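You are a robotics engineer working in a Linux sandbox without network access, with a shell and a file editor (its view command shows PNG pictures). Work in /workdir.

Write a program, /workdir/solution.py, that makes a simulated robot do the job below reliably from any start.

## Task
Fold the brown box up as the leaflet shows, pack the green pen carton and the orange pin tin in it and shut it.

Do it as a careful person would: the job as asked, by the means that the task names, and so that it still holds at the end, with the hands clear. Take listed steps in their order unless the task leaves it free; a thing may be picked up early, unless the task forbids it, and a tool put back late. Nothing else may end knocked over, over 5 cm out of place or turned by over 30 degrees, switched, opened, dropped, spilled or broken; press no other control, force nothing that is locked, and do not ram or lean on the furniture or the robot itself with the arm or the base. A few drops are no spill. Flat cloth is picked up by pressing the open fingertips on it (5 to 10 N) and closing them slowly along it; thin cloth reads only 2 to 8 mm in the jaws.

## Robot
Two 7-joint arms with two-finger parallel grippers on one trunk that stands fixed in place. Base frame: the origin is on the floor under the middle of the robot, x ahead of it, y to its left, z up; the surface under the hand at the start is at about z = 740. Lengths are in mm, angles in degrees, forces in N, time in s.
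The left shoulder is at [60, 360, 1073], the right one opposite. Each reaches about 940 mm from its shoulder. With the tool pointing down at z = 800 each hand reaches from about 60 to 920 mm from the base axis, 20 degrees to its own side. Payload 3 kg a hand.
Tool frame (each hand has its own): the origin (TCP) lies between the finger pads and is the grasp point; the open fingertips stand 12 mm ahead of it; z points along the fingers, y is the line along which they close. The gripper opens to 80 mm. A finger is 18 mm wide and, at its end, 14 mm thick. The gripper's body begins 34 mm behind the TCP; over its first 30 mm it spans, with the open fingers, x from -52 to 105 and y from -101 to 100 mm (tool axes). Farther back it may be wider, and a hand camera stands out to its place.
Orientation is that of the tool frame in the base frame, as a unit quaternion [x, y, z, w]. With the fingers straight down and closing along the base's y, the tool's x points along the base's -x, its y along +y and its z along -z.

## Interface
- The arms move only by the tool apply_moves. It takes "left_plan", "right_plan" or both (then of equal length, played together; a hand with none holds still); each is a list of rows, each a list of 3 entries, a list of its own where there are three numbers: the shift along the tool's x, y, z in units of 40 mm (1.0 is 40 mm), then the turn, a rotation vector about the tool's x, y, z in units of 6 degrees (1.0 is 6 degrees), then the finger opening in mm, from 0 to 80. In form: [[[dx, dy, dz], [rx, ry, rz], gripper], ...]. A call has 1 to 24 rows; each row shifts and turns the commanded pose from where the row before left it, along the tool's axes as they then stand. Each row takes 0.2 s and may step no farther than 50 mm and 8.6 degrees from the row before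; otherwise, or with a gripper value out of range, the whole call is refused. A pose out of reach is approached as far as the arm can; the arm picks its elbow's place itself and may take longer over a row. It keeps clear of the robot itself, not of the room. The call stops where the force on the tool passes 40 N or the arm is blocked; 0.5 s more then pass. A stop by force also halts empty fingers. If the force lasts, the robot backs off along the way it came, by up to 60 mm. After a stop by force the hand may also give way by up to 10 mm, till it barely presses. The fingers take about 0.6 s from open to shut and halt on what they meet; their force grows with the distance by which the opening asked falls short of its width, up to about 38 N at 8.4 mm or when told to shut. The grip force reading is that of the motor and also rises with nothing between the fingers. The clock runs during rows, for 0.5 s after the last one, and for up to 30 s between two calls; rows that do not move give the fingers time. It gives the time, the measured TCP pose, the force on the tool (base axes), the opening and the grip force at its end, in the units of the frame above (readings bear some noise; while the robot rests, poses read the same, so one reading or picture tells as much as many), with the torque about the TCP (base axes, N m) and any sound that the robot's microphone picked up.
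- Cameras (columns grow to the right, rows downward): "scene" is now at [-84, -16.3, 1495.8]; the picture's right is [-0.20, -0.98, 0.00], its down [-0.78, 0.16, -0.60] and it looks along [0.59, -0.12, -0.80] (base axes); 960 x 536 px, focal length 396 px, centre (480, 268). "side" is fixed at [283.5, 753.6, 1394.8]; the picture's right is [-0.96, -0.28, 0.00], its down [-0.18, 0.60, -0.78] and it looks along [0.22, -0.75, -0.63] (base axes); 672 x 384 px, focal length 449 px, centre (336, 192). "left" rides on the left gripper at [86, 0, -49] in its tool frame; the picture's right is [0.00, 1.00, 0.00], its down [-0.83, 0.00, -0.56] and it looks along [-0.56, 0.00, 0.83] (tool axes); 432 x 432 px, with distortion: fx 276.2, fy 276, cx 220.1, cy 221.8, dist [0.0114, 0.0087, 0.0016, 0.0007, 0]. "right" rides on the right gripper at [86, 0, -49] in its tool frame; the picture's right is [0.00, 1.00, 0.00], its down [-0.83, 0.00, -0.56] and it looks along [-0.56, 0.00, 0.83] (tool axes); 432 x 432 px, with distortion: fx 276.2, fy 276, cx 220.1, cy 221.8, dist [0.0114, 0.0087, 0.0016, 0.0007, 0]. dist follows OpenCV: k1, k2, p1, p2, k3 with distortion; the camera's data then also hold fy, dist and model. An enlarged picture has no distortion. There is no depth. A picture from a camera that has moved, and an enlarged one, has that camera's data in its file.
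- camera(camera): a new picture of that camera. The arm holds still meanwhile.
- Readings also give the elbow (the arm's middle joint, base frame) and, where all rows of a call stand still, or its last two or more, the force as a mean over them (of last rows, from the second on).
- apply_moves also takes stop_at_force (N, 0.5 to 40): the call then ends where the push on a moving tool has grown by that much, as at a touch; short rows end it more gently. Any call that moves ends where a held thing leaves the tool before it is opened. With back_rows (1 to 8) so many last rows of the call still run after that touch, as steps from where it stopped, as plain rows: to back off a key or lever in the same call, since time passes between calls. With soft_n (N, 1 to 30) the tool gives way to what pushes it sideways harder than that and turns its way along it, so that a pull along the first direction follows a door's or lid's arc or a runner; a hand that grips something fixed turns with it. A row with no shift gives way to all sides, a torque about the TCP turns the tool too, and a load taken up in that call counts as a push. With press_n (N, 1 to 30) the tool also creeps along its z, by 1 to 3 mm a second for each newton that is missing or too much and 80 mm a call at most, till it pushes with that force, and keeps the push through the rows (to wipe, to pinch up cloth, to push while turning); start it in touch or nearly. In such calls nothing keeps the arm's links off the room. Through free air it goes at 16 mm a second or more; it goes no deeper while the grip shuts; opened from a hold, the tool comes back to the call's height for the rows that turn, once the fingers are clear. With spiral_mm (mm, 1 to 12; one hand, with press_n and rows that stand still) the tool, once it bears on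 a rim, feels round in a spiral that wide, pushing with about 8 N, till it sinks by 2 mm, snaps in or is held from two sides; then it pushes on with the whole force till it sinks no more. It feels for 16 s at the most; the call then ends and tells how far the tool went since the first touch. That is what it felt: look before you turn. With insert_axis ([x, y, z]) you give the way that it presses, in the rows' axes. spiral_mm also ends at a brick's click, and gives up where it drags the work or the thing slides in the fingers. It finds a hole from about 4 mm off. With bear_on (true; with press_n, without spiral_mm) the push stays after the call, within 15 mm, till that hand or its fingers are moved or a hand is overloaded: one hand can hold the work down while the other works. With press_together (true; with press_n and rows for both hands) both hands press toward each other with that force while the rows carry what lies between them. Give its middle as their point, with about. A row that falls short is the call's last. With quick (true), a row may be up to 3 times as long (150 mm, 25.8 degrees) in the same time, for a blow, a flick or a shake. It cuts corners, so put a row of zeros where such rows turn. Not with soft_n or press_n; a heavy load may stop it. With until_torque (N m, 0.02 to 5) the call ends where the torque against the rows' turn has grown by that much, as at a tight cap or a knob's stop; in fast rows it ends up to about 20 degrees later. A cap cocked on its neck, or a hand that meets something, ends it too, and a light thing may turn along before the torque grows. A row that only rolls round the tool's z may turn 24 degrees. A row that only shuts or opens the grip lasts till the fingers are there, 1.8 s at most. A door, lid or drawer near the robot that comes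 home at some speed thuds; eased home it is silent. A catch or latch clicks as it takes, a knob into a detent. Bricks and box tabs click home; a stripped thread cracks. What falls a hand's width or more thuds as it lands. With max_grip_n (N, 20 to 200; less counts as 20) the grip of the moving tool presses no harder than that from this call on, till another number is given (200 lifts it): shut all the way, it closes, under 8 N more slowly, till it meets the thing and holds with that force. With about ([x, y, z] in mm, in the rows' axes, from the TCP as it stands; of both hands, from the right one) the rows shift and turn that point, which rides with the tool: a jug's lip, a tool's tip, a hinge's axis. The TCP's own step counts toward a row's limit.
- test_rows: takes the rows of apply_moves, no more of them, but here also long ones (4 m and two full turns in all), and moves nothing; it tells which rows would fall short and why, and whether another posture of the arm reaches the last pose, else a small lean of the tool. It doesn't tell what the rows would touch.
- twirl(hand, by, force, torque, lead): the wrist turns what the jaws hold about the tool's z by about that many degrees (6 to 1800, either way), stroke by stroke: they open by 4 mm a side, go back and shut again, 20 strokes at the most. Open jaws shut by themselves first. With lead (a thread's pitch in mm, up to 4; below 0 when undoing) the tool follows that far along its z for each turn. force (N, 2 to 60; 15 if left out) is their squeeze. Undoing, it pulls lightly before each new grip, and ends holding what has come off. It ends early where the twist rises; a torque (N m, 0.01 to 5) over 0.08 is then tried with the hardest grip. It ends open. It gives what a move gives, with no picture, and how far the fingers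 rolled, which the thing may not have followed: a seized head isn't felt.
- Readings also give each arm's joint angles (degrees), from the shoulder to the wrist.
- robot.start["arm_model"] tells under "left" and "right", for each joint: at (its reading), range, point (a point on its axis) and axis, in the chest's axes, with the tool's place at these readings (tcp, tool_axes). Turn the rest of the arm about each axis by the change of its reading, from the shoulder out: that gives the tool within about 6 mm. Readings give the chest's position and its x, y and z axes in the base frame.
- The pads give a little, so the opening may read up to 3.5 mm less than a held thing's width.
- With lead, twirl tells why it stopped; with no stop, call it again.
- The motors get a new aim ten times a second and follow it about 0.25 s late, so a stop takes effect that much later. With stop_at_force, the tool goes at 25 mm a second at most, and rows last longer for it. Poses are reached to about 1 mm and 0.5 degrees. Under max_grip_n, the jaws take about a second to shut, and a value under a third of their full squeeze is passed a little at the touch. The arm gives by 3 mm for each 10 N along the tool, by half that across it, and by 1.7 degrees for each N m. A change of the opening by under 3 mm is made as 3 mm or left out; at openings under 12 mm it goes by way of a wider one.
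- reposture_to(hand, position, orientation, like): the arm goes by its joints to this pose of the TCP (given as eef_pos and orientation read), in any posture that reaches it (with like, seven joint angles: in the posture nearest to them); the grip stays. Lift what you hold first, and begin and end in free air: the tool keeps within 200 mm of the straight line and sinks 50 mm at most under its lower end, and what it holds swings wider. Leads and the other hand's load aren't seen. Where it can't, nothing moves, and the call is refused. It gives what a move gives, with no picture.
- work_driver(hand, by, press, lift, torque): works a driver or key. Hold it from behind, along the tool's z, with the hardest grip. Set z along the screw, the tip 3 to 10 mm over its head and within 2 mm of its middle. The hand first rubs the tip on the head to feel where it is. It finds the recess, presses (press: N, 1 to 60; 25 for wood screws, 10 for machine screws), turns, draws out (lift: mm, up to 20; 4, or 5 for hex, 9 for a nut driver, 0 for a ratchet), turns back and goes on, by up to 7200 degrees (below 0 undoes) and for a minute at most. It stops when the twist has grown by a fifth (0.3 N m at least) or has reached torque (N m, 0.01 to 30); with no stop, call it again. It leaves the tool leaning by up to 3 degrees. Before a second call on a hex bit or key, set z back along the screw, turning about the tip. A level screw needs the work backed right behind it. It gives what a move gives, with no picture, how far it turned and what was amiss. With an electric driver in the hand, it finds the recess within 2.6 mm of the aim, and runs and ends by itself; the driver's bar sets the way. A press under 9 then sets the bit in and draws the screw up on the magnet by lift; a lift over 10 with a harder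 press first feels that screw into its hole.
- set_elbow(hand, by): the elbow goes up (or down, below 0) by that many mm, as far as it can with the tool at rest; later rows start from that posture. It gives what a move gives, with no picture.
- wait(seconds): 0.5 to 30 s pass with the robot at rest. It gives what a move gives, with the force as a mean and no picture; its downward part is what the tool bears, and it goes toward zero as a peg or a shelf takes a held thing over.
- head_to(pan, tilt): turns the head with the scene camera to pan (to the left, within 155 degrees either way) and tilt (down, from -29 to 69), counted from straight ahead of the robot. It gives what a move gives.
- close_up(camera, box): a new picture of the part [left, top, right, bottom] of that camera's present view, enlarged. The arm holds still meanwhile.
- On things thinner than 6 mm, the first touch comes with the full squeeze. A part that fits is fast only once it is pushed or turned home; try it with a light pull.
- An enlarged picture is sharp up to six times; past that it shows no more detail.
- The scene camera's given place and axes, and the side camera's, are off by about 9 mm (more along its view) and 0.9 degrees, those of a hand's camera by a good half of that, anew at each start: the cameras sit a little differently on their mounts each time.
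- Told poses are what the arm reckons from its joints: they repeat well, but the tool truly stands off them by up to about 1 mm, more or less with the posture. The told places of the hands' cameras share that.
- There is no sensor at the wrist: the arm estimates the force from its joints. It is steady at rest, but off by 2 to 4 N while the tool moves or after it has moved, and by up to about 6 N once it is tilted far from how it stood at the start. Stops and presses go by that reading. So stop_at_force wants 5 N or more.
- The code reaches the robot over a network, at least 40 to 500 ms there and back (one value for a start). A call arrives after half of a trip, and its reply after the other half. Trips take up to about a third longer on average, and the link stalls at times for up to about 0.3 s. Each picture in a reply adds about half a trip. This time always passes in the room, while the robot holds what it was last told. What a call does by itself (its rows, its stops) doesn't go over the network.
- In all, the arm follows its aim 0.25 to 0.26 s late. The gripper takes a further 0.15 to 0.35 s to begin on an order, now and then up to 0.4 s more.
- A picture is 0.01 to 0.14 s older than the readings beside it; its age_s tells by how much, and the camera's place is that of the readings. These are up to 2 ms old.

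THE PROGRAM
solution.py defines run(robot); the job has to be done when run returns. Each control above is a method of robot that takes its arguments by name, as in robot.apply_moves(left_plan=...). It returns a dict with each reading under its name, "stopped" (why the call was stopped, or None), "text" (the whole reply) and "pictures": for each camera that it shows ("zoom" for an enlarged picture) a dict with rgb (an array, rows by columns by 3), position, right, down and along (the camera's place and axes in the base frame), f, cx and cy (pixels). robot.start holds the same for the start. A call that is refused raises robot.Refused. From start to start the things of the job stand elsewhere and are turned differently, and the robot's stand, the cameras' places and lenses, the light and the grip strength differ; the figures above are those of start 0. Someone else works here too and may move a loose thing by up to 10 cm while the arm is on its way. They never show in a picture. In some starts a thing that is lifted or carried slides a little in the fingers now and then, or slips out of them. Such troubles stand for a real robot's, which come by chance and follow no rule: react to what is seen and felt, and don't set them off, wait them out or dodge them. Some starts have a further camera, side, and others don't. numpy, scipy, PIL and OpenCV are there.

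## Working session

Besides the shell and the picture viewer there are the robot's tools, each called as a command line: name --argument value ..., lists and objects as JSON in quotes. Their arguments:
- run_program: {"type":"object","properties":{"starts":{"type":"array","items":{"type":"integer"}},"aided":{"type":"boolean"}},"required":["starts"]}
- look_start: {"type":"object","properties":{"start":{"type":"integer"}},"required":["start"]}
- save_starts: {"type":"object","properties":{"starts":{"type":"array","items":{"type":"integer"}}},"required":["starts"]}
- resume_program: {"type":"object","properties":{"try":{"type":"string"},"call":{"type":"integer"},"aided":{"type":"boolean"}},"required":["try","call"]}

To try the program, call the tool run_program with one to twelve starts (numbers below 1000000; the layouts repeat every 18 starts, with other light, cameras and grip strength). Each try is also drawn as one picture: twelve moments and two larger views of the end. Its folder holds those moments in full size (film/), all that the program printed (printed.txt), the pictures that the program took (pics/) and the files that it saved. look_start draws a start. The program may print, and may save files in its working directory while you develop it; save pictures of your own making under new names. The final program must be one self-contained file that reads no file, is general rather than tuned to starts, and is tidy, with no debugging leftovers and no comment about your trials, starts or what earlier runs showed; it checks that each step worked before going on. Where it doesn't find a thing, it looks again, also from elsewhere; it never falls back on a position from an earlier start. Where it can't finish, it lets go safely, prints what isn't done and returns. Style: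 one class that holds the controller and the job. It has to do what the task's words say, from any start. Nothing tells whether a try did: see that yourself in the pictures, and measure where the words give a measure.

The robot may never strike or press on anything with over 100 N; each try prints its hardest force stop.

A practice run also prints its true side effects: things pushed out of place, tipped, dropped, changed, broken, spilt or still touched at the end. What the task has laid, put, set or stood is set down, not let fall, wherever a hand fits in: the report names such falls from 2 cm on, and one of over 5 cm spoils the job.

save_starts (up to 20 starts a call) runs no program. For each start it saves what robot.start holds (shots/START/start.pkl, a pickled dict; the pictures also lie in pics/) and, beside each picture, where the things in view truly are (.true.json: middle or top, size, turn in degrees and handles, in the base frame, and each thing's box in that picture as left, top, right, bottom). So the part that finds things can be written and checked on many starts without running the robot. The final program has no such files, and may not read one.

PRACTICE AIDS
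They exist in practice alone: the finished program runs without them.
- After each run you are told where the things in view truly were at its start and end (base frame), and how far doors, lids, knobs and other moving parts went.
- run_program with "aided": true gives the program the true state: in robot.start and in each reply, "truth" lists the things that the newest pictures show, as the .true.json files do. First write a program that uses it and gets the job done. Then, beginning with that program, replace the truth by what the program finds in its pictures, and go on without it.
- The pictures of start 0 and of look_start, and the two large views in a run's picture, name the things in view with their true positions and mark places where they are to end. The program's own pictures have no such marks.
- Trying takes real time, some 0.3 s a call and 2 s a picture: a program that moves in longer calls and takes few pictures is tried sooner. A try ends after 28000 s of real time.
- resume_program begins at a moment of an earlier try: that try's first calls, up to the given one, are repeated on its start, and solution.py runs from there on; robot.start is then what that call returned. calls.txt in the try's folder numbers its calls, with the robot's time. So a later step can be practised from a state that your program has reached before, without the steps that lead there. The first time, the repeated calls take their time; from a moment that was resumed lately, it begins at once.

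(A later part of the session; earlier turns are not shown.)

run_program --starts '[2,6,9]' --aided true

```text
start 2: the program ran to its end; ended at 28 s after 19 calls; force stops 0; side effects: none; picture: runs/048_start2/film.png
truly, at the start (base frame, mm): brown box middle [463.0, 215.0, 741.0], turned -18.0 degrees; green pen carton middle [331.0, -44.0, 749.0], turned -58.0 degrees; brown box inside top [464.0, 217.0, 743.0], turned -18.0 degrees; orange pin tin middle [500.0, -65.0, 749.0], turned -158.0 degrees; brown box back wall middle [497.0, 319.0, 741.0], turned to -0.0 degrees (shut 90.0, open 0.0); brown box left back ear middle [384.0, 354.0, 741.0], turned to 0.0 degrees (shut 90.0, open 0.0); brown box left side middle [350.0, 252.0, 741.0], turned to 0.0 degrees (shut 90.0, open 0.0); brown box lid middle [530.0, 418.0, 741.0], turned to 0.0 degrees (shut 90.0, open 0.0); brown box right back ear middle [610.0, 280.0, 741.0], turned to 0.0 degrees (shut 90.0, open 0.0); brown box right side middle [576.0, 178.0, 741.0], turned to 0.0 degrees (shut 90.0, open 0.0); brown box left lid wing middle [428.0, 455.0, 741.0], turned to 0.0 degrees (shut 90.0, open 0.0); brown box front wall middle [429.0, 111.0, 741.0], turned to -0.0 degrees (shut 90.0, open 0.0); brown box left front ear middle [316.0, 150.0, 741.0], turned to -0.0 degrees (shut 90.0, open 0.0); brown box right lid wing middle [634.0, 387.0, 741.0], turned to 0.0 degrees (shut 90.0, open 0.0); brown box wall top middle [419.0, 82.0, 741.0], turned to -0.0 degrees (shut 90.0, open 0.0); brown box right front ear middle [542.0, 76.0, 741.0], turned to -0.0 degrees (shut 90.0, open 0.0)
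truly, at the end (base frame, mm): brown box middle [463.0, 215.0, 741.0], turned -18.0 degrees; green pen carton middle [331.0, -44.0, 749.0], turned -58.0 degrees; brown box inside top [464.0, 217.0, 743.0], turned -18.0 degrees; orange pin tin middle [500.0, -65.0, 749.0], turned -158.0 degrees; brown box left back ear middle [384.0, 354.0, 741.0], turned to 0.0 degrees (shut 90.0, open 0.0); brown box back wall middle [497.0, 319.0, 741.0], turned to -0.0 degrees (shut 90.0, open 0.0); brown box left lid wing middle [428.0, 455.0, 741.0], turned to 0.0 degrees (shut 90.0, open 0.0); brown box lid middle [530.0, 418.0, 741.0], turned to 0.0 degrees (shut 90.0, open 0.0); brown box left side middle [350.0, 252.0, 741.0], turned to 0.0 degrees (shut 90.0, open 0.0); brown box right back ear middle [610.0, 280.0, 741.0], turned to 0.0 degrees (shut 90.0, open 0.0); brown box right lid wing middle [634.0, 387.0, 741.0], turned to 0.0 degrees (shut 90.0, open 0.0); brown box lid flap middle [561.0, 512.0, 741.0], turned to 0.0 degrees (shut 90.0, open 0.0); brown box right side middle [576.0, 178.0, 741.0], turned to 0.0 degrees (shut 90.0, open 0.0); brown box left front ear middle [316.0, 150.0, 741.0], turned to -0.0 degrees (shut 90.0, open 0.0); brown box front wall middle [429.0, 111.0, 741.0], turned to -0.0 degrees (shut 90.0, open 0.0); brown box wall top middle [419.0, 82.0, 741.0], turned to -0.0 degrees (shut 90.0, open 0.0)
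truly, parts that move: brown box back wall turns from 90 (shut) to 0 (open) degrees: -0 at the start, -0 to -0 on the way, -0 at the end; brown box left back ear turns from 90 (shut) to 0 (open) degrees: 0 at the start, 0 to 0 on the way, 0 at the end; brown box left side turns from 90 (shut) to 0 (open) degrees: 0 at the start, 0 to 0 on the way, 0 at the end; brown box lid turns from 90 (shut) to 0 (open) degrees: 0 at the start, 0 to 0 on the way, 0 at the end; brown box right back ear turns from 90 (shut) to 0 (open) degrees: 0 at the start, 0 to 0 on the way, 0 at the end; brown box right side turns from 90 (shut) to 0 (open) degrees: 0 at the start, 0 to 0 on the way, 0 at the end; brown box left lid wing turns from 90 (shut) to 0 (open) degrees: 0 at the start, 0 to 0 on the way, 0 at the end; brown box front wall turns from 90 (shut) to 0 (open) degrees: -0 at the start, -0 to -0 on the way, -0 at the end

start 6: the program ran to its end; ended at 30 s after 19 calls; force stops 0; side effects: none; picture: runs/048_start6/film.png
truly, at the start (base frame, mm): brown box middle [535.0, 147.0, 741.0], turned 23.0 degrees; green pen carton middle [533.0, -15.0, 752.0], turned -170.0 degrees; brown box inside top [534.0, 149.0, 743.0], turned 23.0 degrees; orange pin tin middle [704.0, 22.0, 751.0], turned -156.0 degrees; brown box left front ear middle [468.0, 1.0, 741.0], turned to -0.0 degrees (shut 90.0, open 0.0); brown box right lid wing middle [548.0, 389.0, 741.0], turned to 0.0 degrees (shut 90.0, open 0.0); brown box inner wall middle [602.0, -9.0, 741.0], turned to 0.0 degrees (shut 90.0, open 0.0); brown box wall top middle [590.0, 19.0, 741.0], turned to 0.0 degrees (shut 90.0, open 0.0); brown box right back ear middle [602.0, 293.0, 741.0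], turned to 0.0 degrees (shut 90.0, open 0.0); brown box lid middle [450.0, 343.0, 741.0], turned to 0.0 degrees (shut 90.0, open 0.0); brown box front wall middle [578.0, 47.0, 741.0], turned to -0.0 degrees (shut 90.0, open 0.0); brown box back wall middle [492.0, 248.0, 741.0], turned to 0.0 degrees (shut 90.0, open 0.0); brown box lid flap middle [411.0, 435.0, 741.0], turned to 0.0 degrees (shut 90.0, open 0.0); brown box left side middle [425.0, 100.0, 742.0], turned to 0.0 degrees (shut 90.0, open 0.0); brown box right side middle [644.0, 195.0, 741.0], turned to 0.0 degrees (shut 90.0, open 0.0); brown box left lid wing middle [350.0, 304.0, 741.0], turned to 0.0 degrees (shut 90.0, open 0.0)
truly, at the end (base frame, mm): brown box middle [535.0, 147.0, 741.0], turned 23.0 degrees; green pen carton middle [533.0, -15.0, 752.0], turned -170.0 degrees; brown box inside top [534.0, 149.0, 743.0], turned 23.0 degrees; orange pin tin middle [704.0, 22.0, 751.0], turned -156.0 degrees; brown box back wall middle [492.0, 248.0, 741.0], turned to 0.0 degrees (shut 90.0, open 0.0); brown box left back ear middle [383.0, 199.0, 741.0], turned to 0.0 degrees (shut 90.0, open 0.0); brown box left lid wing middle [350.0, 304.0, 741.0], turned to 0.0 degrees (shut 90.0, open 0.0); brown box lid middle [450.0, 343.0, 741.0], turned to 0.0 degrees (shut 90.0, open 0.0); brown box left side middle [425.0, 100.0, 742.0], turned to 0.0 degrees (shut 90.0, open 0.0); brown box right back ear middle [602.0, 293.0, 741.0], turned to 0.0 degrees (shut 90.0, open 0.0); brown box right lid wing middle [548.0, 389.0, 741.0], turned to 0.0 degrees (shut 90.0, open 0.0); brown box lid flap middle [411.0, 435.0, 741.0], turned to 0.0 degrees (shut 90.0, open 0.0); brown box right side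 middle [644.0, 195.0, 741.0], turned to 0.0 degrees (shut 90.0, open 0.0); brown box left front ear middle [468.0, 1.0, 741.0], turned to -0.0 degrees (shut 90.0, open 0.0); brown box front wall middle [578.0, 47.0, 741.0], turned to -0.0 degrees (shut 90.0, open 0.0); brown box wall top middle [590.0, 19.0, 741.0], turned to 0.0 degrees (shut 90.0, open 0.0)
truly, parts that move: brown box left front ear turns from 90 (shut) to 0 (open) degrees: -0 at the start, -0 to -0 on the way, -0 at the end; brown box right lid wing turns from 90 (shut) to 0 (open) degrees: 0 at the start, 0 to 0 on the way, 0 at the end; brown box inner wall turns from 90 (shut) to 0 (open) degrees: 0 at the start, 0 to 0 on the way, 0 at the end; brown box wall top turns from 90 (shut) to 0 (open) degrees: 0 at the start, 0 to 0 on the way, 0 at the end; brown box right back ear turns from 90 (shut) to 0 (open) degrees: 0 at the start, 0 to 0 on the way, 0 at the end; brown box lid turns from 90 (shut) to 0 (open) degrees: 0 at the start, 0 to 0 on the way, 0 at the end; brown box front wall turns from 90 (shut) to 0 (open) degrees: -0 at the start, -0 to -0 on the way, -0 at the end; brown box back wall turns from 90 (shut) to 0 (open) degrees: 0 at the start, 0 to 0 on the way, 0 at the end

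start 9: the program ran to its end; ended at 27 s after 19 calls; force stops 0; side effects: none; picture: runs/048_start9/film.png
truly, at the start (base frame, mm): brown box middle [372.0, 118.0, 741.0], turned 0.0 degrees; green pen carton middle [333.0, -199.0, 749.0], turned -70.0 degrees; brown box inside top [372.0, 120.0, 743.0], turned 0.0 degrees; orange pin tin middle [494.0, -201.0, 749.0], turned 127.0 degrees; brown box right back ear middle [491.0, 226.0, 741.0], turned to 0.0 degrees (shut 90.0, open 0.0); brown box right lid wing middle [480.0, 335.0, 741.0], turned to 0.0 degrees (shut 90.0, open 0.0); brown box right side middle [491.0, 119.0, 741.0], turned to 0.0 degrees (shut 90.0, open 0.0); brown box back wall middle [372.0, 228.0, 741.0], turned to -0.0 degrees (shut 90.0, open 0.0); brown box lid middle [371.0, 332.0, 741.0], turned to 0.0 degrees (shut 90.0, open 0.0); brown box inner wall middle [372.0, -52.0, 741.0], turned to -0.0 degrees (shut 90.0, open 0.0); brown box right front ear middle [491.0, 11.0, 741.0], turned to -0.0 degrees (shut 90.0, open 0.0); brown box wall top middle [372.0, -22.0, 741.0], turned to -0.0 degrees (shut 90.0, open 0.0); brown box front wall middle [372.0, 9.0, 741.0], turned to -0.0 degrees (shut 90.0, open 0.0); brown box lid flap middle [371.0, 431.0, 741.0], turned to 0.0 degrees (shut 90.0, open 0.0); box leaflet middle [820.0, 38.0, 873.0], turned -81.0 degrees; brown box left back ear middle [253.0, 226.0, 741.0], turned to 0.0 degrees (shut 90.0, open 0.0)
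truly, at the end (base frame, mm): brown box middle [372.0, 118.0, 741.0], turned 0.0 degrees; green pen carton middle [333.0, -199.0, 749.0], turned -70.0 degrees; brown box inside top [372.0, 120.0, 743.0], turned 0.0 degrees; orange pin tin middle [494.0, -201.0, 749.0], turned 127.0 degrees; brown box back wall middle [372.0, 228.0, 741.0], turned to -0.0 degrees (shut 90.0, open 0.0); brown box left back ear middle [253.0, 226.0, 741.0], turned to 0.0 degrees (shut 90.0, open 0.0); brown box left lid wing middle [263.0, 335.0, 741.0], turned to 0.0 degrees (shut 90.0, open 0.0); brown box lid middle [371.0, 332.0, 741.0], turned to 0.0 degrees (shut 90.0, open 0.0); brown box left side middle [253.0, 118.0, 741.0], turned to 0.0 degrees (shut 90.0, open 0.0); brown box right back ear middle [491.0, 226.0, 741.0], turned to 0.0 degrees (shut 90.0, open 0.0); brown box right lid wing middle [480.0, 335.0, 741.0], turned to 0.0 degrees (shut 90.0, open 0.0); brown box lid flap middle [371.0, 431.0, 741.0], turned to 0.0 degrees (shut 90.0, open 0.0); brown box right side middle [491.0, 119.0, 741.0], turned to 0.0 degrees (shut 90.0, open 0.0); brown box left front ear middle [253.0, 10.0, 741.0], turned to -0.0 degrees (shut 90.0, open 0.0); brown box front wall middle [372.0, 9.0, 741.0], turned to -0.0 degrees (shut 90.0, open 0.0); brown box wall top middle [372.0, -22.0, 741.0], turned to -0.0 degrees (shut 90.0, open 0.0)
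truly, parts that move: brown box right back ear turns from 90 (shut) to 0 (open) degrees: 0 at the start, 0 to 0 on the way, 0 at the end; brown box right lid wing turns from 90 (shut) to 0 (open) degrees: 0 at the start, 0 to 0 on the way, 0 at the end; brown box right side turns from 90 (shut) to 0 (open) degrees: 0 at the start, 0 to 0 on the way, 0 at the end; brown box back wall turns from 90 (shut) to 0 (open) degrees: -0 at the start, -0 to -0 on the way, -0 at the end; brown box lid turns from 90 (shut) to 0 (open) degrees: 0 at the start, 0 to 0 on the way, 0 at the end; brown box inner wall turns from 90 (shut) to 0 (open) degrees: -0 at the start, -0 to -0 on the way, -0 at the end; brown box right front ear turns from 90 (shut) to 0 (open) degrees: -0 at the start, -0 to -0 on the way, -0 at the end; brown box wall top turns from 90 (shut) to 0 (open) degrees: -0 at the start, -0 to -0 on the way, -0 at the end
```

```bash
cd /workdir; ls; ls dev runs | head -120; cat dev/lib0.py dev/kin.py dev/lib1.py
```

```text
__pycache__
dev
loc.py
m0.png
m1.png
m2.png
mk.sh
mont.py
pics
runs
shots
sim.py
solution.py
start0
t1.py
t2.py
t3.py
t4.py
t5.py
t6.py
t7.py
t8.py
t_geo.py
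t_guard.py
t_list.py
t_post.py
t_rect.py
t_top.py
dev:
d1.py
e1.py
e2.py
e3.py
e4.py
e5.py
e6.py
e7.py
e8.py
j1.py
j1_old.py
j2.py
j3.py
kin.py
lib0.py
lib1.py
r1.py
r2.py
r3.py
r4.py
r5.py
r6.py
r7.py
r8.py

runs:
002_start6
003_start16
004_start16
005_start1
006_start1
007_start1
008_start1
009_start16
010_start16
011_start16
012_start16
013_start0
014_start3
015_start0
016_start0
017_start0
018_start0
019_start0
020_start0
021_start0
022_start5
023_start5
024_start5
025_start5
026_start1
026_start5
026_start9
027_start5
028_start9
029_start5
030_start9
031_start9
032_start9
033_start9
034_start9
035_start9
036_start9
037_start9
038_start9
039_start9
040_start9
041_start9
042_start9
043_start9
044_start9
045_start9
046_start9
047_start9
048_start2
048_start6
048_start9
import numpy as np, time, pickle
from scipy.spatial.transform import Rotation as Rot
np.set_printoptions(precision=1, suppress=True, linewidth=200)
def rot(axis, deg):
    return Rot.from_rotvec(np.radians(deg)*np.asarray(axis,float)/np.linalg.norm(axis)).as_matrix()
EX,EY,EZ=np.eye(3)
DOWN=np.diag([-1.,1,-1])
def pose(p,R):
    T=np.eye(4);T[:3,:3]=R;T[:3,3]=p;return T
def between(A,B,s):
    w=Rot.from_matrix(A[:3,:3].T@B[:3,:3]).as_rotvec()
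    return pose(A[:3,3]*(1-s)+B[:3,3]*s, A[:3,:3]@Rot.from_rotvec(w*s).as_matrix())
def gap(A,B):
    return np.linalg.norm(A[:3,3]-B[:3,3]), np.degrees(Rot.from_matrix(A[:3,:3].T@B[:3,:3]).magnitude())
HANDS=('left','right')
class Dev:
    def __init__(s,robot):
        s.robot=robot; s.r=robot.start; s.T={}; s.n=0; s.stops=0
        s.cmd={h:s.at(h) for h in HANDS}; s.grip={h:float(np.clip(round(s.r[h+'_opening']),0,80)) for h in HANDS}
        s.note(s.r)
    def at(s,h): return pose(s.r[h+'_eef_pos'],Rot.from_quat(s.r[h+'_orientation']).as_matrix())
    def note(s,r):
        s.fresh=set()
        for t in r.get('truth',[]) or []:
            s.T[t['name'].replace('brown box ','')]=t; s.fresh.add(t['name'].replace('brown box ',''))
    def call(s,name,**k):
        r=getattr(s.robot,name)(**k); s.n+=1
        if 'left_eef_pos' in r: s.r=r
        s.note(r)
        if name in('apply_moves','reposture_to','set_elbow'):
            x=[l for l in r['text'].split('\n') if l and not l.startswith(('t:','left_','right_','chest','head ','left joints','right joints','stopped in row','stops so far'))]
            if x: print('  !#%d'%s.n,' | '.join(x)[:300])
            if r['stopped'] and not getattr(s,'quiet',0): print('  STOP#%d'%s.n,r['stopped'][:40],[np.round(r[h+'_contact_force']).tolist() for h in HANDS])
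        return r
    def frame(s):
        b=s.T['brown box']; a=b['yaw']
        return pose([b['centre'][0],b['centre'][1],740],rot(EZ,a))
    def show(s,tag=''):
        b=s.T['brown box']
        print('#%d t=%.1f'%(s.n,s.r['t']),tag,'%.0f,%.0f'%tuple(b['centre'][:2]),b['yaw'],b['tilt'],' '.join(''.join(w[0] for w in k.split()).upper()+('' if k in s.fresh else '?')+'=%.0f'%t['now'] for k,t in sorted(s.T.items()) if 'now' in t and abs(t['now'])>1 and k not in getattr(s,'mute',())))
    def hand(s,h,B=None):
        T=s.at(h); f=np.array(s.r[h+'_contact_force']); c=s.cmd[h]
        if B is not None: T=np.linalg.inv(B)@T; f=B[:3,:3].T@f; c=np.linalg.inv(B)@c
        print('    ',h,'at',T[:3,3],'cmd',c[:3,3],'ang %.1f'%gap(T,c)[1],'F',f,'open',s.r[h+'_opening'],s.r[h+'_gripper_force'],(s.r['stopped'] or '')[:60])
    def go(s,left=None,right=None,grip=None,step=30,turn=7,hold=0,**k):
        """each of left/right: a pose or a list of poses"""
        P={h:(p if isinstance(p,list) else [p]) for h,p in(('left',left),('right',right)) if p is not None}
        if grip:
            s.grip.update(grip)
            for h in grip: P.setdefault(h,[s.cmd[h]])
        m=max(len(p) for p in P.values())
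        cur={h:s.cmd[h] for h in P}; seq={h:[] for h in P}
        for i in range(m):
            tg={h:P[h][min(i,len(P[h])-1)] for h in P}
            n=max(max(int(np.ceil(max(d/step,a/turn)-1e-6)),1) for d,a in(gap(cur[h],tg[h]) for h in P))
            for h in P:
                seq[h]+=[between(cur[h],tg[h],(j+1)/n) for j in range(n)]; cur[h]=tg[h]
        for h in P: seq[h]+=[cur[h]]*hold
        N=len(seq[next(iter(P))])
        for i in range(0,N,24):
            plans={}
            for h in P:
                rows=[];c=s.cmd[h]
                for T in seq[h][i:i+24]:
                    D=np.linalg.inv(c)@T
                    rows.append([(D[:3,3]/40).tolist(),(Rot.from_matrix(D[:3,:3]).as_rotvec(degrees=True)/6).tolist(),float(s.grip[h])]); c=T
                plans[h+'_plan']=rows; s.cmd[h]=c
            r=s.call('apply_moves',**plans,**k)
            if r['stopped']:
                s.stops+=1
                for h in HANDS: s.cmd[h]=s.at(h)
                return r
        return r
    def zoom(s,cam,p,half=120):
        c=s.call('camera',camera=cam)['pictures'][cam] if cam in HANDS else s.robot.start['pictures'][cam]
        d=np.asarray(p)-c['position'];z=d@c['along'];u=d@c['right']/z*c['f']+c['cx'];v=d@c['down']/z*c['f']+c['cy'];w=half/z*c['f']
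        H,W=c['rgb'].shape[:2]
        return s.call('close_up',camera=cam,box=[int(max(0,u-w)),int(max(0,v-w*H/W)),int(min(W,u+w)),int(min(H,v+w*H/W))])
def sweep(pivot,out,up,length,R,tip,angles,depth,preload=0):
    """poses (box frame) in which tool point `tip` (an edge of the finger) folds a panel"""
    pivot,out,up=map(lambda v:np.asarray(v,float),(pivot,out,up)); res=[]
    for i,a in enumerate(angles):
        Ri=R(a) if callable(R) else R; d=depth(a) if callable(depth) else depth; pl=preload(a) if callable(preload) else preload
        t=np.radians(a); u=out*np.cos(t)+up*np.sin(t); n=-out*np.sin(t)+up*np.cos(t)
        corner=pivot+u*(length-pl)-1.5*n; z=Ri[:,2]
        p=corner+z*d if z@n<0 else corner-u*d
        res.append(pose(p-Ri@np.asarray(tip,float),Ri))
    return res
DH=[(0,0,333),(0,-90,0),(0,90,316),(82.5,90,0),(-82.5,-90,384),(0,90,0),(88,90,0)]
LIM=np.array([[-164,164],[-99,99],[-164,164],[6,174],[-164,164],[-33,179],[-209,119.]])
SG=np.array([1,1,1,-1,1,-1,1.]); OF=np.array([0,0,0,0,0,180,45.])
MIR=np.diag([1,-1,1,1.])
TOOL=pose([0,0,207],rot(EZ,135))
def links(h,j):
    T=pose([60,-360,740],np.eye(3)); out=[]
    for (a,al,d),q in zip(DH,np.radians(SG*j+OF)):
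        ca,sa=np.cos(np.radians(al)),np.sin(np.radians(al)); c,s=np.cos(q),np.sin(q)
        T=T@np.array([[c,-s,0,a],[s*ca,c*ca,-sa,-sa*d],[s*sa,c*sa,ca,ca*d],[0,0,0,1]]); out.append(T)
    out.append(T@TOOL)
    if h=='left': out=[MIR@T for T in out]
    return out
def fk(h,j):
    T=links(h,j)[-1]
    return T@MIR if h=='left' else T
# capsules: link, a, b, radius
CAPS={'l4':(3,[0,0,0],[-82,110,0],62),'fore':(4,[0,0,-260],[0,10,-190],58),'br':(4,[0,45,-170],[0,80,-30],38),'disc':(4,[0,45,0],[0,80,0],50),
 'l6':(5,[0,0,-5],[0,0,15],46),'l6b':(5,[0,0,10],[80,10,0],44),'m7':(5,[88,-20,0],[88,45,0],44),'l7':(7,[0,0,-150],[0,0,-120],44),'pil':(7,[0,0,-128],[0,-60,-128],28),
 'h1':(7,[0,-80,-56],[0,80,-56],24),'h2':(7,[0,-72,-85],[0,72,-85],32),'blk':(7,[-38,0,-56],[-38,0,-85],18),'cam':(7,[93,0,-59],[93,0,-59.1],21),'stalk':(7,[90,0,-65],[30,0,-105],8),'fin':(7,[0,0,0],[0,0,-30],17)}
def caps(h,j):
    Ls=links(h,j); A=[];Bs=[];R=[]
    for l,a,b,r in CAPS.values():
        A.append(Ls[l][:3,:3]@a+Ls[l][:3,3]);Bs.append(Ls[l][:3,:3]@b+Ls[l][:3,3]);R.append(r)
    return np.array(A),np.array(Bs),np.array(R)
def segdist(A,B,C,D):
    A,B=A[:,None],B[:,None];u=B-A;v=D-C;w=A-C
    a=(u*u).sum(-1);b=(u*v).sum(-1);c=(v*v).sum(-1);d=(u*w).sum(-1);e=(v*w).sum(-1)
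    s=np.clip((b*e-c*d)/np.maximum(a*c-b*b,1e-9),0,1);t=np.clip((b*s+e)/c,0,1);s=np.clip((b*t-d)/a,0,1)
    return np.linalg.norm(w+u*s[...,None]-v*t[...,None],axis=-1)
def clear(jl,jr):
    A,B,R=caps('left',jl);C,D,S=caps('right',jr)
    M=segdist(A,B,C,D)-R[:,None]-S; i,k=np.unravel_index(M.argmin(),M.shape); N=list(CAPS)
    return M.min(),N[i],N[k]
def jac(h,j):
    Ls=links(h,j);p=Ls[-1][:3,3];sg=SG*(-1 if h=='left' else 1)
    Z=np.array([L[:3,2]*s for L,s in zip(Ls[:7],sg)]);O=np.array([L[:3,3] for L in Ls[:7]])
    return np.vstack([np.cross(Z,p-O).T/300,Z.T])
def ik(h,T,j,it=30):
    j=np.array(j,float)
    for _ in range(it):
        F=fk(h,j);e=np.r_[(T[:3,3]-F[:3,3])/300,Rot.from_matrix(T[:3,:3]@F[:3,:3].T).as_rotvec()]
        if np.abs(e).max()<3e-4: return j,True
        J=jac(h,j);d=J.T@np.linalg.solve(J@J.T+1e-4*np.eye(6),e);d*=min(1,.3/np.abs(d).max())
        j=np.clip(j+np.degrees(d),LIM[:,0],LIM[:,1])
    return j,False
def ik3(h,T,j3,j0=None):
    p=T[:3,3]; az=np.degrees(np.arctan2((p[1]+360) if h=='right' else (360-p[1]),p[0]-60))
    x=T[:3,0]; yaw=np.degrees(np.arctan2(-x[1],-x[0]))*(1 if h=='right' else -1); yaw=(yaw+70)%360-70
    j=np.array([az,30,0,130,0,25,az-yaw]) if j0 is None else np.array(j0,float)
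    j,ok=ik(h,T,j)
    for _ in range(60):
        e=j3-j[2]
        if abs(e)<.5: break
        n=np.linalg.svd(jac(h,j))[2][-1]; n*=np.sign(n[2]*e)
        j,ok=ik(h,T,np.clip(j+n*min(6,abs(e)/max(abs(n[2]),.2)),LIM[:,0],LIM[:,1]))
    return j,ok
def swivel(h,j):
    Ls=links('right',j); S,E,W=Ls[1][:3,3],Ls[3][:3,3],Ls[4][:3,3]
    d=(W-S)/np.linalg.norm(W-S); out=np.cross(d,EZ); out/=np.linalg.norm(out); up=np.cross(out,d)
    return np.degrees(np.arctan2((E-S)@out,(E-S)@up))
def iks(h,T,sw,j0=None):
    p=T[:3,3]; az=np.degrees(np.arctan2((p[1]+360) if h=='right' else (360-p[1]),p[0]-60))
    x=T[:3,0]; yaw=np.degrees(np.arctan2(-x[1],-x[0]))*(1 if h=='right' else -1); yaw=(yaw+70)%360-70
    j=np.array([az-30,45,40,120,-40,35,az-yaw+25]) if j0 is None else np.array(j0,float)
    for _ in range(60):
        F=fk(h,j);s0=swivel(h,j);e=np.r_[(T[:3,3]-F[:3,3])/300,Rot.from_matrix(T[:3,:3]@F[:3,:3].T).as_rotvec(),np.radians(sw-s0)*.3]
        if np.abs(e).max()<3e-4: return j,True
        g=np.array([swivel(h,j+d*.01)-s0 for d in np.eye(7)[:4]]+[0,0,0])*100*.3
        J=np.vstack([jac(h,j),g]);d=J.T@np.linalg.solve(J@J.T+1e-4*np.eye(7),e);d*=min(1,.25/np.abs(d).max())
        j=np.clip(j+np.degrees(d),LIM[:,0],LIM[:,1])
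    return j,False
def elbows(s,poses,sw=35):
    for h,T in poses.items():
        j,ok=iks(h,T,sw)
        s.call('reposture_to',hand=h,position=T[:3,3].tolist(),orientation=Rot.from_matrix(T[:3,:3]).as_quat().tolist(),like=j.tolist())
        s.cmd[h]=T; print(h,np.round(j),s.r[h+'_joint angles'],gap(T,s.at(h))[0])
```

```bash
cd /workdir; cat dev/j1.py dev/j2.py dev/j3.py dev/d1.py
```

```text
ACROSS={'left':rot(EZ,-90)@DOWN,'right':rot(EZ,90)@DOWN}
ALONG=DOWN
TIP=12.3
class Job(Dev):
    def sync(s): s.B=s.frame()
    def P(s,p,R): return s.B@pose(np.asarray(p,float)-R[:,2]*TIP,R)   # p: middle between the fingertips
    def here(s,h,real=False):
        T=np.linalg.inv(s.B)@(s.at(h) if real else s.cmd[h]); return T[:3,3]+T[:3,2]*TIP,T[:3,:3]
    def mark(s,tag):
        s.show(tag)
        if type(s.robot).__name__=='Local': s.robot.snap(tag); s.robot.report()
    def hop(s,h,p,R,g,z=75):
        q,R0=s.here(h)
        s.go(**{h:[s.P([q[0],q[1],max(q[2],z)],R0)]},step=25)
        if gap(s.cmd[h],s.at(h))[0]>2.5: s.cmd[h]=s.at(h)
        s.go(**{h:[s.P([p[0],p[1],max(z,p[2])],R),s.P(p,R)]},grip={h:g},step=40,turn=8.5)
    def touch(s,h,z):
        q,R=s.here(h); s.go(**{h:[s.P([q[0],q[1],z+d],R) for d in(4,2.8,1.7,.7,-.3,-1.3,-2.3)]},step=12); return s.here(h,True)[0][2]
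    def press(s,h,z=3,by=6.5):
        for _ in range(3):
            zc=s.touch(h,z); q,R=s.here(h)
            if not s.r['stopped'] and not s.go(**{h:s.P([q[0],q[1],zc-by],R)},step=1.2)['stopped']: s.holder=(h,z,by); s.nstop=s.stops; return
    def firm(s):
        if s.stops!=s.nstop: s.press(*s.holder)
    def hold(s,h,x,y,R,g=80,z=3,by=6.5):
        s.hop(h,[x,y,z+8],R,g); s.press(h,z,by)
    def lift(s,h,pivot,out,length,R,lead,top=40,tilt=-2,spin=.25,name=None,want=5.3):
        pivot=np.array([*pivot,1.5]); out=np.array(out,float); ax=np.cross(out,EZ); R0=rot(ax,tilt)@R
        c=pivot+out*(length+5+lead)
        for attempt in range(4):
            s.sync(); c[2]=8; s.hop(h,c,R0,0,z=40); c[2]=s.touch(h,.6)-.1; s.firm()
            aim=c-out*(5+1.5*want); s.go(**{h:[s.P(c,R0),s.P(aim,R0)]},step=2)
            for _ in range(2):
                lag=(s.here(h,True)[0]-aim)@out
                if lag>want*.8 or s.r['stopped']: break
                aim=aim-out*min(6,1.5*(want-lag)); s.go(**{h:s.P(aim,R0)},step=2)
            if s.r['stopped']: s.hand(h,s.B); continue
            lag=(s.here(h,True)[0]-aim)@out; r=length-lag
            path=[s.P(aim-out*(lead+r)+rot(ax,t)@out*r+rot(ax,spin*t)@out*lead,rot(ax,spin*t)@R0) for t in(1.5,3,5,8,*range(12,top+1,4))]
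            s.go(**{h:path},hold=2); kept=np.linalg.norm(s.here(h,True)[0]-s.here(h)[0])
            print('   z %.1f lag %.1f over %.1f kept %.1f'%(c[2],lag,(c-aim)@out-5,kept),end=''); s.show()
            q,R1=s.here(h); s.go(**{h:[s.P(q+rot(ax,top)@out*(lag+5),R1),s.P([c[0],c[1],q[2]+5],R0)]},step=8)
            if (s.T[name]['now']>12 if name else kept>want*.45): s.sync(); return
        raise RuntimeError('no lift')
    def arc(s,pivot,out,length,angles,R,lead,depth=12,preload=2):
        pivot=np.array([*pivot,1.5]); out=np.array(out,float); res=[]; a0=angles[0]
        for a in angles:
            t=np.radians(a); u=out*np.cos(t)+EZ*np.sin(t); n=-out*np.sin(t)+EZ*np.cos(t)
            e=pivot+u*(length-preload*(a<60))-1.5*n
            e=e-depth*(EZ if a<90 else u); e[2]=max(e[2],3+(a-a0)*.65 if a<60 else 0)
            res.append(s.P(e+out*lead,R))
        return res
    def fold(s,h,pivot,out,length,R,lead,top,g=0,dwell=5):
        out=np.array(out,float)
        s.hop(h,np.array([*pivot,3])+out*(length+6+lead),R,g,z=30)
        s.go(**{h:s.arc(pivot,out,length,list(range(6,top,7))+[top],R,lead)},step=8); s.hand(h,s.B); s.call('wait',seconds=dwell); s.mark('over')
        s.go(**{h:s.arc(pivot,out,length,list(range(top,int(top*.43),-12)),R,lead,preload=0)},step=14)
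    def sides(s):
        R=ACROSS['right']
        elbows(s,dict(left=s.P([50,150,150],ALONG),right=s.P([-155,-100,150],R)))
        for k in(-1,1):
            s.hop('right',[160*k,-130,80],R,0); s.hold('left',-52*k,95,ALONG)
            s.lift('right',[k*91.5,20],k*EX,55.2,R,14.5,name='left side' if k<0 else 'right side'); s.sync()
            s.fold('right',[k*91.5,-55],k*EX,55.2,R,14.5,148); s.hop('right',[k*120,-130,85],R,0); s.mark('side')
    def ear(s,h,k,m,R,z=17):
        # x inward from the ear's hinge, y toward the tray's middle; pad: place of the outer finger's pad
        at=lambda pad,y,g,R=R,z=27:s.P([k*(91.5-pad-g/2),m*(78.3-y),z],R)
        Rt=rot(EY,3*k)@R
        s.hop(h,[k*(91.5+26-35),m*(78.3+42),z],Rt,70)
        s.go(**{h:[at(x,y,70,Rt,z) for x,y in[(0,-42),(18,-42),(34,-34),(42,-20),(42,-10)]]},step=10); s.mark('ear half')
        s.go(**{h:[at(x,y,70) for x,y in[(20,-40),(0,-74),(-42,-74),(-42,-30),(-38,0),(-36,12)]]},step=14); s.mark('ear round')
        s.go(**{h:at(-12,20,36)},grip={h:36},step=4); s.go(**{h:at(-2,24,14)},grip={h:14},step=4); s.call('wait',seconds=4); s.mark('ear over')
        s.go(**{h:at(-3,24,40)},grip={h:40},step=7); s.go(**{h:at(-4,24,70)},grip={h:70},step=8); s.go(**{h:[at(-12,24,70),at(-12,24,70,z=80)]},step=25); s.sync()
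    def front_ears(s):
        s.hold('left',0,148,ALONG)
        for k in(-1,1): s.ear('right',k,-1,ACROSS['right']); s.mark('ear')

    def front_wall(s):
        s.hop('right',[0,-200,90],ALONG,0)
        s.lift('right',[0,-81.5],-EY,114.8,ALONG,14.5,top=28,want=3.2); s.sync()
    def roll(s,X=0):
        def lead(y,z,t,g):
            R=rot(EX,t); return s.P(np.array([X,y,z])-R@EY*(g/2+14.5),R@ALONG)
        def cage(y,z,t,g):
            R=rot(EX,t); return s.P(np.array([X,y,z])+R@EY*g/2,R@ALONG)
        s.hop('right',[X,-201-14.5,3],ALONG,0,z=30)
        polar=lambda r,a,t:lead(-81.5-r*np.cos(np.radians(a)),1.5+r*np.sin(np.radians(a)),t,0)
        for w in[[(114,1,0),(110,8,0),(104,18,6),(96,30,14)],[(88,45,20),(82,60,22)],[(80,75,22),(80,88,22)]]:
            s.go(right=[polar(*p) for p in w],step=8); s.mark('up')
        s.call('wait',seconds=4)
        s.go(right=lead(-76,88,24,42),grip={'right':42},step=3); s.mark('open')
        for p in[(-58,86,24),(-52,70,24)]: s.go(right=lead(*p,42),step=8); s.mark('over')
        s.go(right=[cage(-100,42,24,42),cage(-85,44,24,42)],step=5); s.mark('wall up')
        for y,z,t,g in[(-84,36,20,42),(-84,28,13,38),(-84,23,6,29),(-84,22,0,20),(-84,22,0,11),(-84,22,0,0)]:
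            s.go(right=cage(y,z,t,max(g,10)),grip={'right':g},step=3,turn=2,hold=2); s.mark('g %d'%g); s.hand('right',s.B)
        s.go(grip={'right':24},hold=3); s.hop('right',[X,-79,85],ALONG,24); s.mark('rolled')
class Job(Job):
    def lead(s,y,z,t,g,X=0):
        R=rot(EX,t); return s.P(np.array([X,y,z])-R@EY*(g/2+14.5),R@ALONG)
    def cage(s,y,z,t,g,X=0):
        R=rot(EX,t); return s.P(np.array([X,y,z])+R@EY*g/2,R@ALONG)
    def front_wall(s,want=3.4):
        h='right'; L=114.8
        s.hop(h,[0,-81.5-L-5-14.5,8],rot(EX,-2)@ALONG,0,z=40); z0=s.touch(h,.6)-.1; s.firm()
        aim=-81.5-L+1.5*want; s.go(right=[s.lead(-81.5-L-5,z0,-2,0),s.lead(aim,z0,-2,0)],step=2)
        for _ in range(2):
            lag=s.here(h)[0][1]-s.here(h,True)[0][1]
            if lag>want*.8 or s.r['stopped']: break
            aim+=min(6,1.5*(want-lag)); s.go(right=s.lead(aim,z0,-2,0),step=2)
        lag=s.here(h)[0][1]-s.here(h,True)[0][1]; print('lag',lag,'aim',aim,z0)
        polar=lambda r,a,t:s.lead(aim+(L-lag)-r*np.cos(np.radians(a)),z0+r*np.sin(np.radians(a)),t,0)
        r=L-lag
        s.go(right=[polar(r,a,-2+a*.35) for a in(1,2,3,5,8,*range(12,45,4))]); s.mark('a44'); s.call('wait',seconds=2)
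        s.B=s.B@pose([0,aim-lag+81.5+L,z0],np.eye(3)); aim=lag-81.5-L; z0=0
        s.go(right=[polar(r,36,11),polar(r+10,28,11),s.lead(-215,25,5,0)],step=12)
        s.go(right=[s.lead(-215,25,5,44),s.lead(-205,10,1,44),s.lead(-200,3,0,44)],grip={h:44},step=12); s.mark('set')
    def roll(s):
        lead,cage=s.lead,s.cage; G=44
        u=lambda a:np.array([-np.cos(np.radians(a)),np.sin(np.radians(a))])
        def on(fw,wt,t,iw=13,pre=1,d=11):
            p=fw+wt+iw; e=np.array([-81.5,1.5])+55.1*u(fw)+6.8*u(fw+wt)+52.9*u(p)+1.5*u(p-90)-pre*u(fw+wt/2)
            y,z=e-d*u(max(p,90-t)); return lead(y,z+14.5*max(0,np.sin(np.radians(p+t-180))),t,G)
        for w in[[(5,2,0,2,2.5),(7,6,0,5,3),(11,10,0,9,3),(20,14,0,13,3),(27,20,0,14,3)],[(30,32,0,14,3),(31,45,0,14,2),(34,58,5)],[(44,66,12),(56,70,18),(68,72,22)],[(76,76,24),(80,84,24)]]:
            s.go(right=[on(*p) for p in w],step=8); s.mark('up %s'%(w[-1][:2],))
        for y,z,t,g in[(-85,33,20,44),(-84,29,10,41),(-84,26,0,35),(-85,25,-7,29),(-85,25,-7,22)]:
            s.go(right=cage(y,z,t,g),grip={'right':g},step=3,turn=2.5,hold=1); s.mark('g %d'%g)
        for y,z,t,g,c in[(-85,25,-7,18,8),(-84,25,-3,14,8),(-83,25,1,10,8),(-83,25,1,10,0),(-83,25,0,10,8),(-83,18,0,10,8),(-83,9,0,10,8)]:
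            s.go(right=cage(y,z,t,g),grip={'right':c},step=1,turn=1,hold=2); s.mark('shut %d %d %d'%(z,t,c)); s.hand('right',s.B)
        s.go(right=cage(-83,20,0,10)); s.go(right=cage(-86,25,0,20),grip={'right':20},hold=3); s.mark('eased')
        s.go(right=cage(-88,25,0,60),grip={'right':60},hold=3); s.hop('right',[0,-60,85],ALONG,60); s.mark('rolled')
U=lambda a:np.array([0,np.cos(np.radians(a)),np.sin(np.radians(a))])
class Job(Job):
    def hold_wall(s): s.hold('right',0,-79,ACROSS['right'],z=58.3)
    def up(s,h,z=90):
        q,R=s.here(h); s.go(**{h:s.P([q[0],q[1],max(z,q[2])],R)},step=25)
    def drag(s,x,y,yaw=0):
        s.hop('right',[0,-78,30],ALONG,40,z=90); s.go(grip={'right':0},hold=4)
        s.B=pose([x,y,740],rot(EZ,yaw)); s.go(right=s.P([0,-78,30],ALONG),step=15,turn=3); s.go(grip={'right':40},hold=3); s.up('right'); s.sync(); s.mark('dragged')
    def back_ears(s):
        s.hop('left',[0,200,90],ACROSS['left'],70); s.hold_wall()
        for k in(-1,1): s.ear('left',k,1,ACROSS['left']); s.mark('ear')
    def flap(s,top=112):
        s.hop('left',[0,350,90],ALONG,0); s.hold('right',0,156,rot(EX,14)@ACROSS['right'],g=70,z=5.1)
        s.lift('left',[0,289.7],EY,45.8,ALONG,14.5,name='lid flap')
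        s.hop('left',[0,350,40],ACROSS['left'],50,z=40)
        s.fold('left',[0,289.7],EY,45.8,ACROSS['left'],8.75,top,g=50); s.up('left'); s.mark('flap')
    def wings(s,top=165):
        R=ACROSS['left']
        for k in(-1,1):
            s.hop('left',[k*160,240,85],R,0); s.firm()
            s.lift('left',[k*87,232],k*EX,47.5,R,14.5,name='left lid wing' if k<0 else 'right lid wing')
            s.fold('left',[k*87,240],k*EX,47.5,R,14.5,top); s.up('left'); s.mark('wing')
    def ramp(s,p,g):
        R=rot(EX,-30)@ALONG; return s.P(p+R[:,1]*(g/2+14.5),R)
    def lid_at(s,a,d=15,g=0):
        R=rot(EX,-30)@ALONG
        if a<=60: e=np.array([0,81.5,1.5])+209*U(a)+d*R[:,2]
        else:
            b=min(a,100)-10*np.clip((a-60)/20,0,1); e=np.array([0,81.5,1.5])+55.1*U(b)+(153.9-d)*U(a)+1.5*U(a-90)
        return s.ramp(e,g)
    def back_wall(s,top=70):
        s.hop('right',[0,-78,20],ALONG,40,z=90); s.go(grip={'right':0},hold=4); s.sync(); s.hop('left',[0,289.7,90],ALONG,56)
        tilt=lambda a:-10+a*45/70
        def at(a,back=0): return s.P(np.array([0,81.5,1.5])+(208.2+min(a/4,3))*U(a)+(14+back)*U(90+tilt(a)),rot(EX,tilt(a))@ALONG)
        s.go(left=[at(0,50),at(0)],step=12); s.go(grip={'left':0},hold=4); s.hand('left',s.B)
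        s.go(left=[at(a) for a in range(0,top+1,5)],step=18); s.call('wait',seconds=3); s.mark('bw lifted'); s.hand('left',s.B); print(s.r['left_joint angles'])
        s.go(left=[at(a) for a in range(top,34,-5)],step=18); s.go(grip={'left':56},hold=3)
        s.go(left=at(35,60)); s.mark('let go')
        s.go(left=s.B@pose([0,110,60],np.eye(3))@np.linalg.inv(s.B)@s.lid_at(20)); s.go(left=[s.B@pose([0,60,0],np.eye(3))@np.linalg.inv(s.B)@s.lid_at(20),s.lid_at(20)],grip={'left':0},step=20); s.mark('under')
        s.go(left=[s.lid_at(a) for a in range(25,61,5)],step=20); s.mark('60')
        s.go(left=[s.lid_at(a) for a in range(65,111,5)],step=20); s.call('wait',seconds=3); s.mark('bw up')
        s.go(left=[s.lid_at(a) for a in range(105,34,-5)],step=20); s.mark('bw rest')
        s.go(grip={'right':40},hold=3); s.up('right')
    def saddle(s,a,gap=1):
        R=rot(EX,-30)@ALONG; y=83+gap-80*np.cos(np.radians(30)); t=np.tan(np.radians(180-a))
        z=max(56.6+1.5/np.cos(np.radians(180-a))+(81.5-y+k*12.56)*t-k*7.25 for k in(0,1))
        return s.P(np.array([0,y,z])+40*R[:,1],R)
    def flap_at(s,a,f,r=29,lean=25):
        R=rot(EX,lean)@ACROSS['right']; e=np.array([0,81.5,56.6])+153.1*U(a)+r*U(a+f)+1.5*U(a+f-90)
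        return s.P(e+8.75*R[:,0],R)
    def shut(s):
        R=rot(EX,54)@ACROSS['right']; p=np.array([0,-79,58.3])-8.75*R[:,0]
        s.hop('right',p+[0,0,8],R,60,z=100); s.press('right',p[2],5)
        s.go(left=s.lid_at(30,15,80),grip={'left':80},step=10)
        s.go(left=[s.lid_at(a,15,80) for a in range(35,101,5)],step=18); s.mark('100')
        s.go(left=[s.lid_at(a,15+(a-100)*38/42,80) for a in range(103,143,3)]+[s.saddle(143)],step=10); s.mark('143'); s.hand('left',s.B)
        q,R=s.here('right'); s.go(right=[s.P(q+[0,0,7],R),s.P(q+[0,-50,10],R)],step=10); s.mark('holder off')
        s.go(left=[s.saddle(a,g) for a,g in[(146,1),(150,1),(155,1),(159,1)]],step=4); s.mark('159'); s.hand('left',s.B)
        s.go(right=[s.B@pose([0,-20,0],np.eye(3))@np.linalg.inv(s.B)@s.flap_at(159,45,lean=40)],step=15)
        s.go(right=[s.flap_at(159,f,lean=l) for f,l in[(45,40),(55,37),(65,34),(75,31),(85,28),(95,25),(102,25),(108,25)]],step=4); s.mark('flap in'); s.hand('left',s.B); s.hand('right',s.B)
        A=range(160,168)
        s.go(left=[s.saddle(a) for a in A],right=[s.flap_at(a,108,r=29-(a-160)*.5) for a in A],step=3); s.mark('167'); s.hand('left',s.B); s.hand('right',s.B)
        q,R=s.here('right'); s.go(right=[s.P(q+[0,-12,2],R),s.P(q+[0,-60,20],R)],step=8); s.mark('pusher off')
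        for w in(range(168,177,2),range(178,186,2)):
            s.go(left=[s.saddle(a) for a in w],step=3); s.mark('lid %d'%w[-1]); s.hand('left',s.B)
        s.call('wait',seconds=3)
        s.go(left=[s.saddle(a,g) for a,g in[(180,3),(170,6),(150,20)]],step=5); s.mark('released'); s.call('wait',seconds=10); s.mark('end')
def like(h,T):
    p=T[:3,3]; sg=1 if h=='right' else -1; az=np.degrees(np.arctan2(sg*p[1]+360,p[0]-60))
    x=T[:3,0]; yaw=sg*np.degrees(np.arctan2(-x[1],-x[0]))
    return az,yaw
PARK={'left':pose([400,560,1060],ACROSS['left']@rot(EZ,-45)),'right':pose([400,-520,1060],ACROSS['right']@rot(EZ,45))}
def views(s,V,out):
    for h,X,Y,z,yaw in V:
        R=rot(EZ,yaw)@DOWN; s.go(**{h:s.P([X,Y,z],R)},step=45,turn=8.5,hold=1)
        r=s.call('camera',camera=h); out.append((h,r['pictures'][h],s.at(h),{k:dict(v) for k,v in s.T.items()}))
def run(robot):
    s=Job(robot); s.sync(); out=[]
    s.go(left=PARK['left'],right=PARK['right'],step=45)
    r=s.call('camera',camera='scene'); out.append(('scene',r['pictures']['scene'],None,dict(s.T)))
    views(s,[('right',0,-100,260,90),('right',40,-30,160,90),('right',-50,-60,200,45),('right',-60,0,200,0)],out)
    s.go(right=PARK['right'],step=45)
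    views(s,[('left',0,240,260,-90),('left',40,160,160,-90),('left',-50,200,200,-45),('left',-60,130,200,0)],out)
    pickle.dump(out,open('views.pkl','wb'))
```

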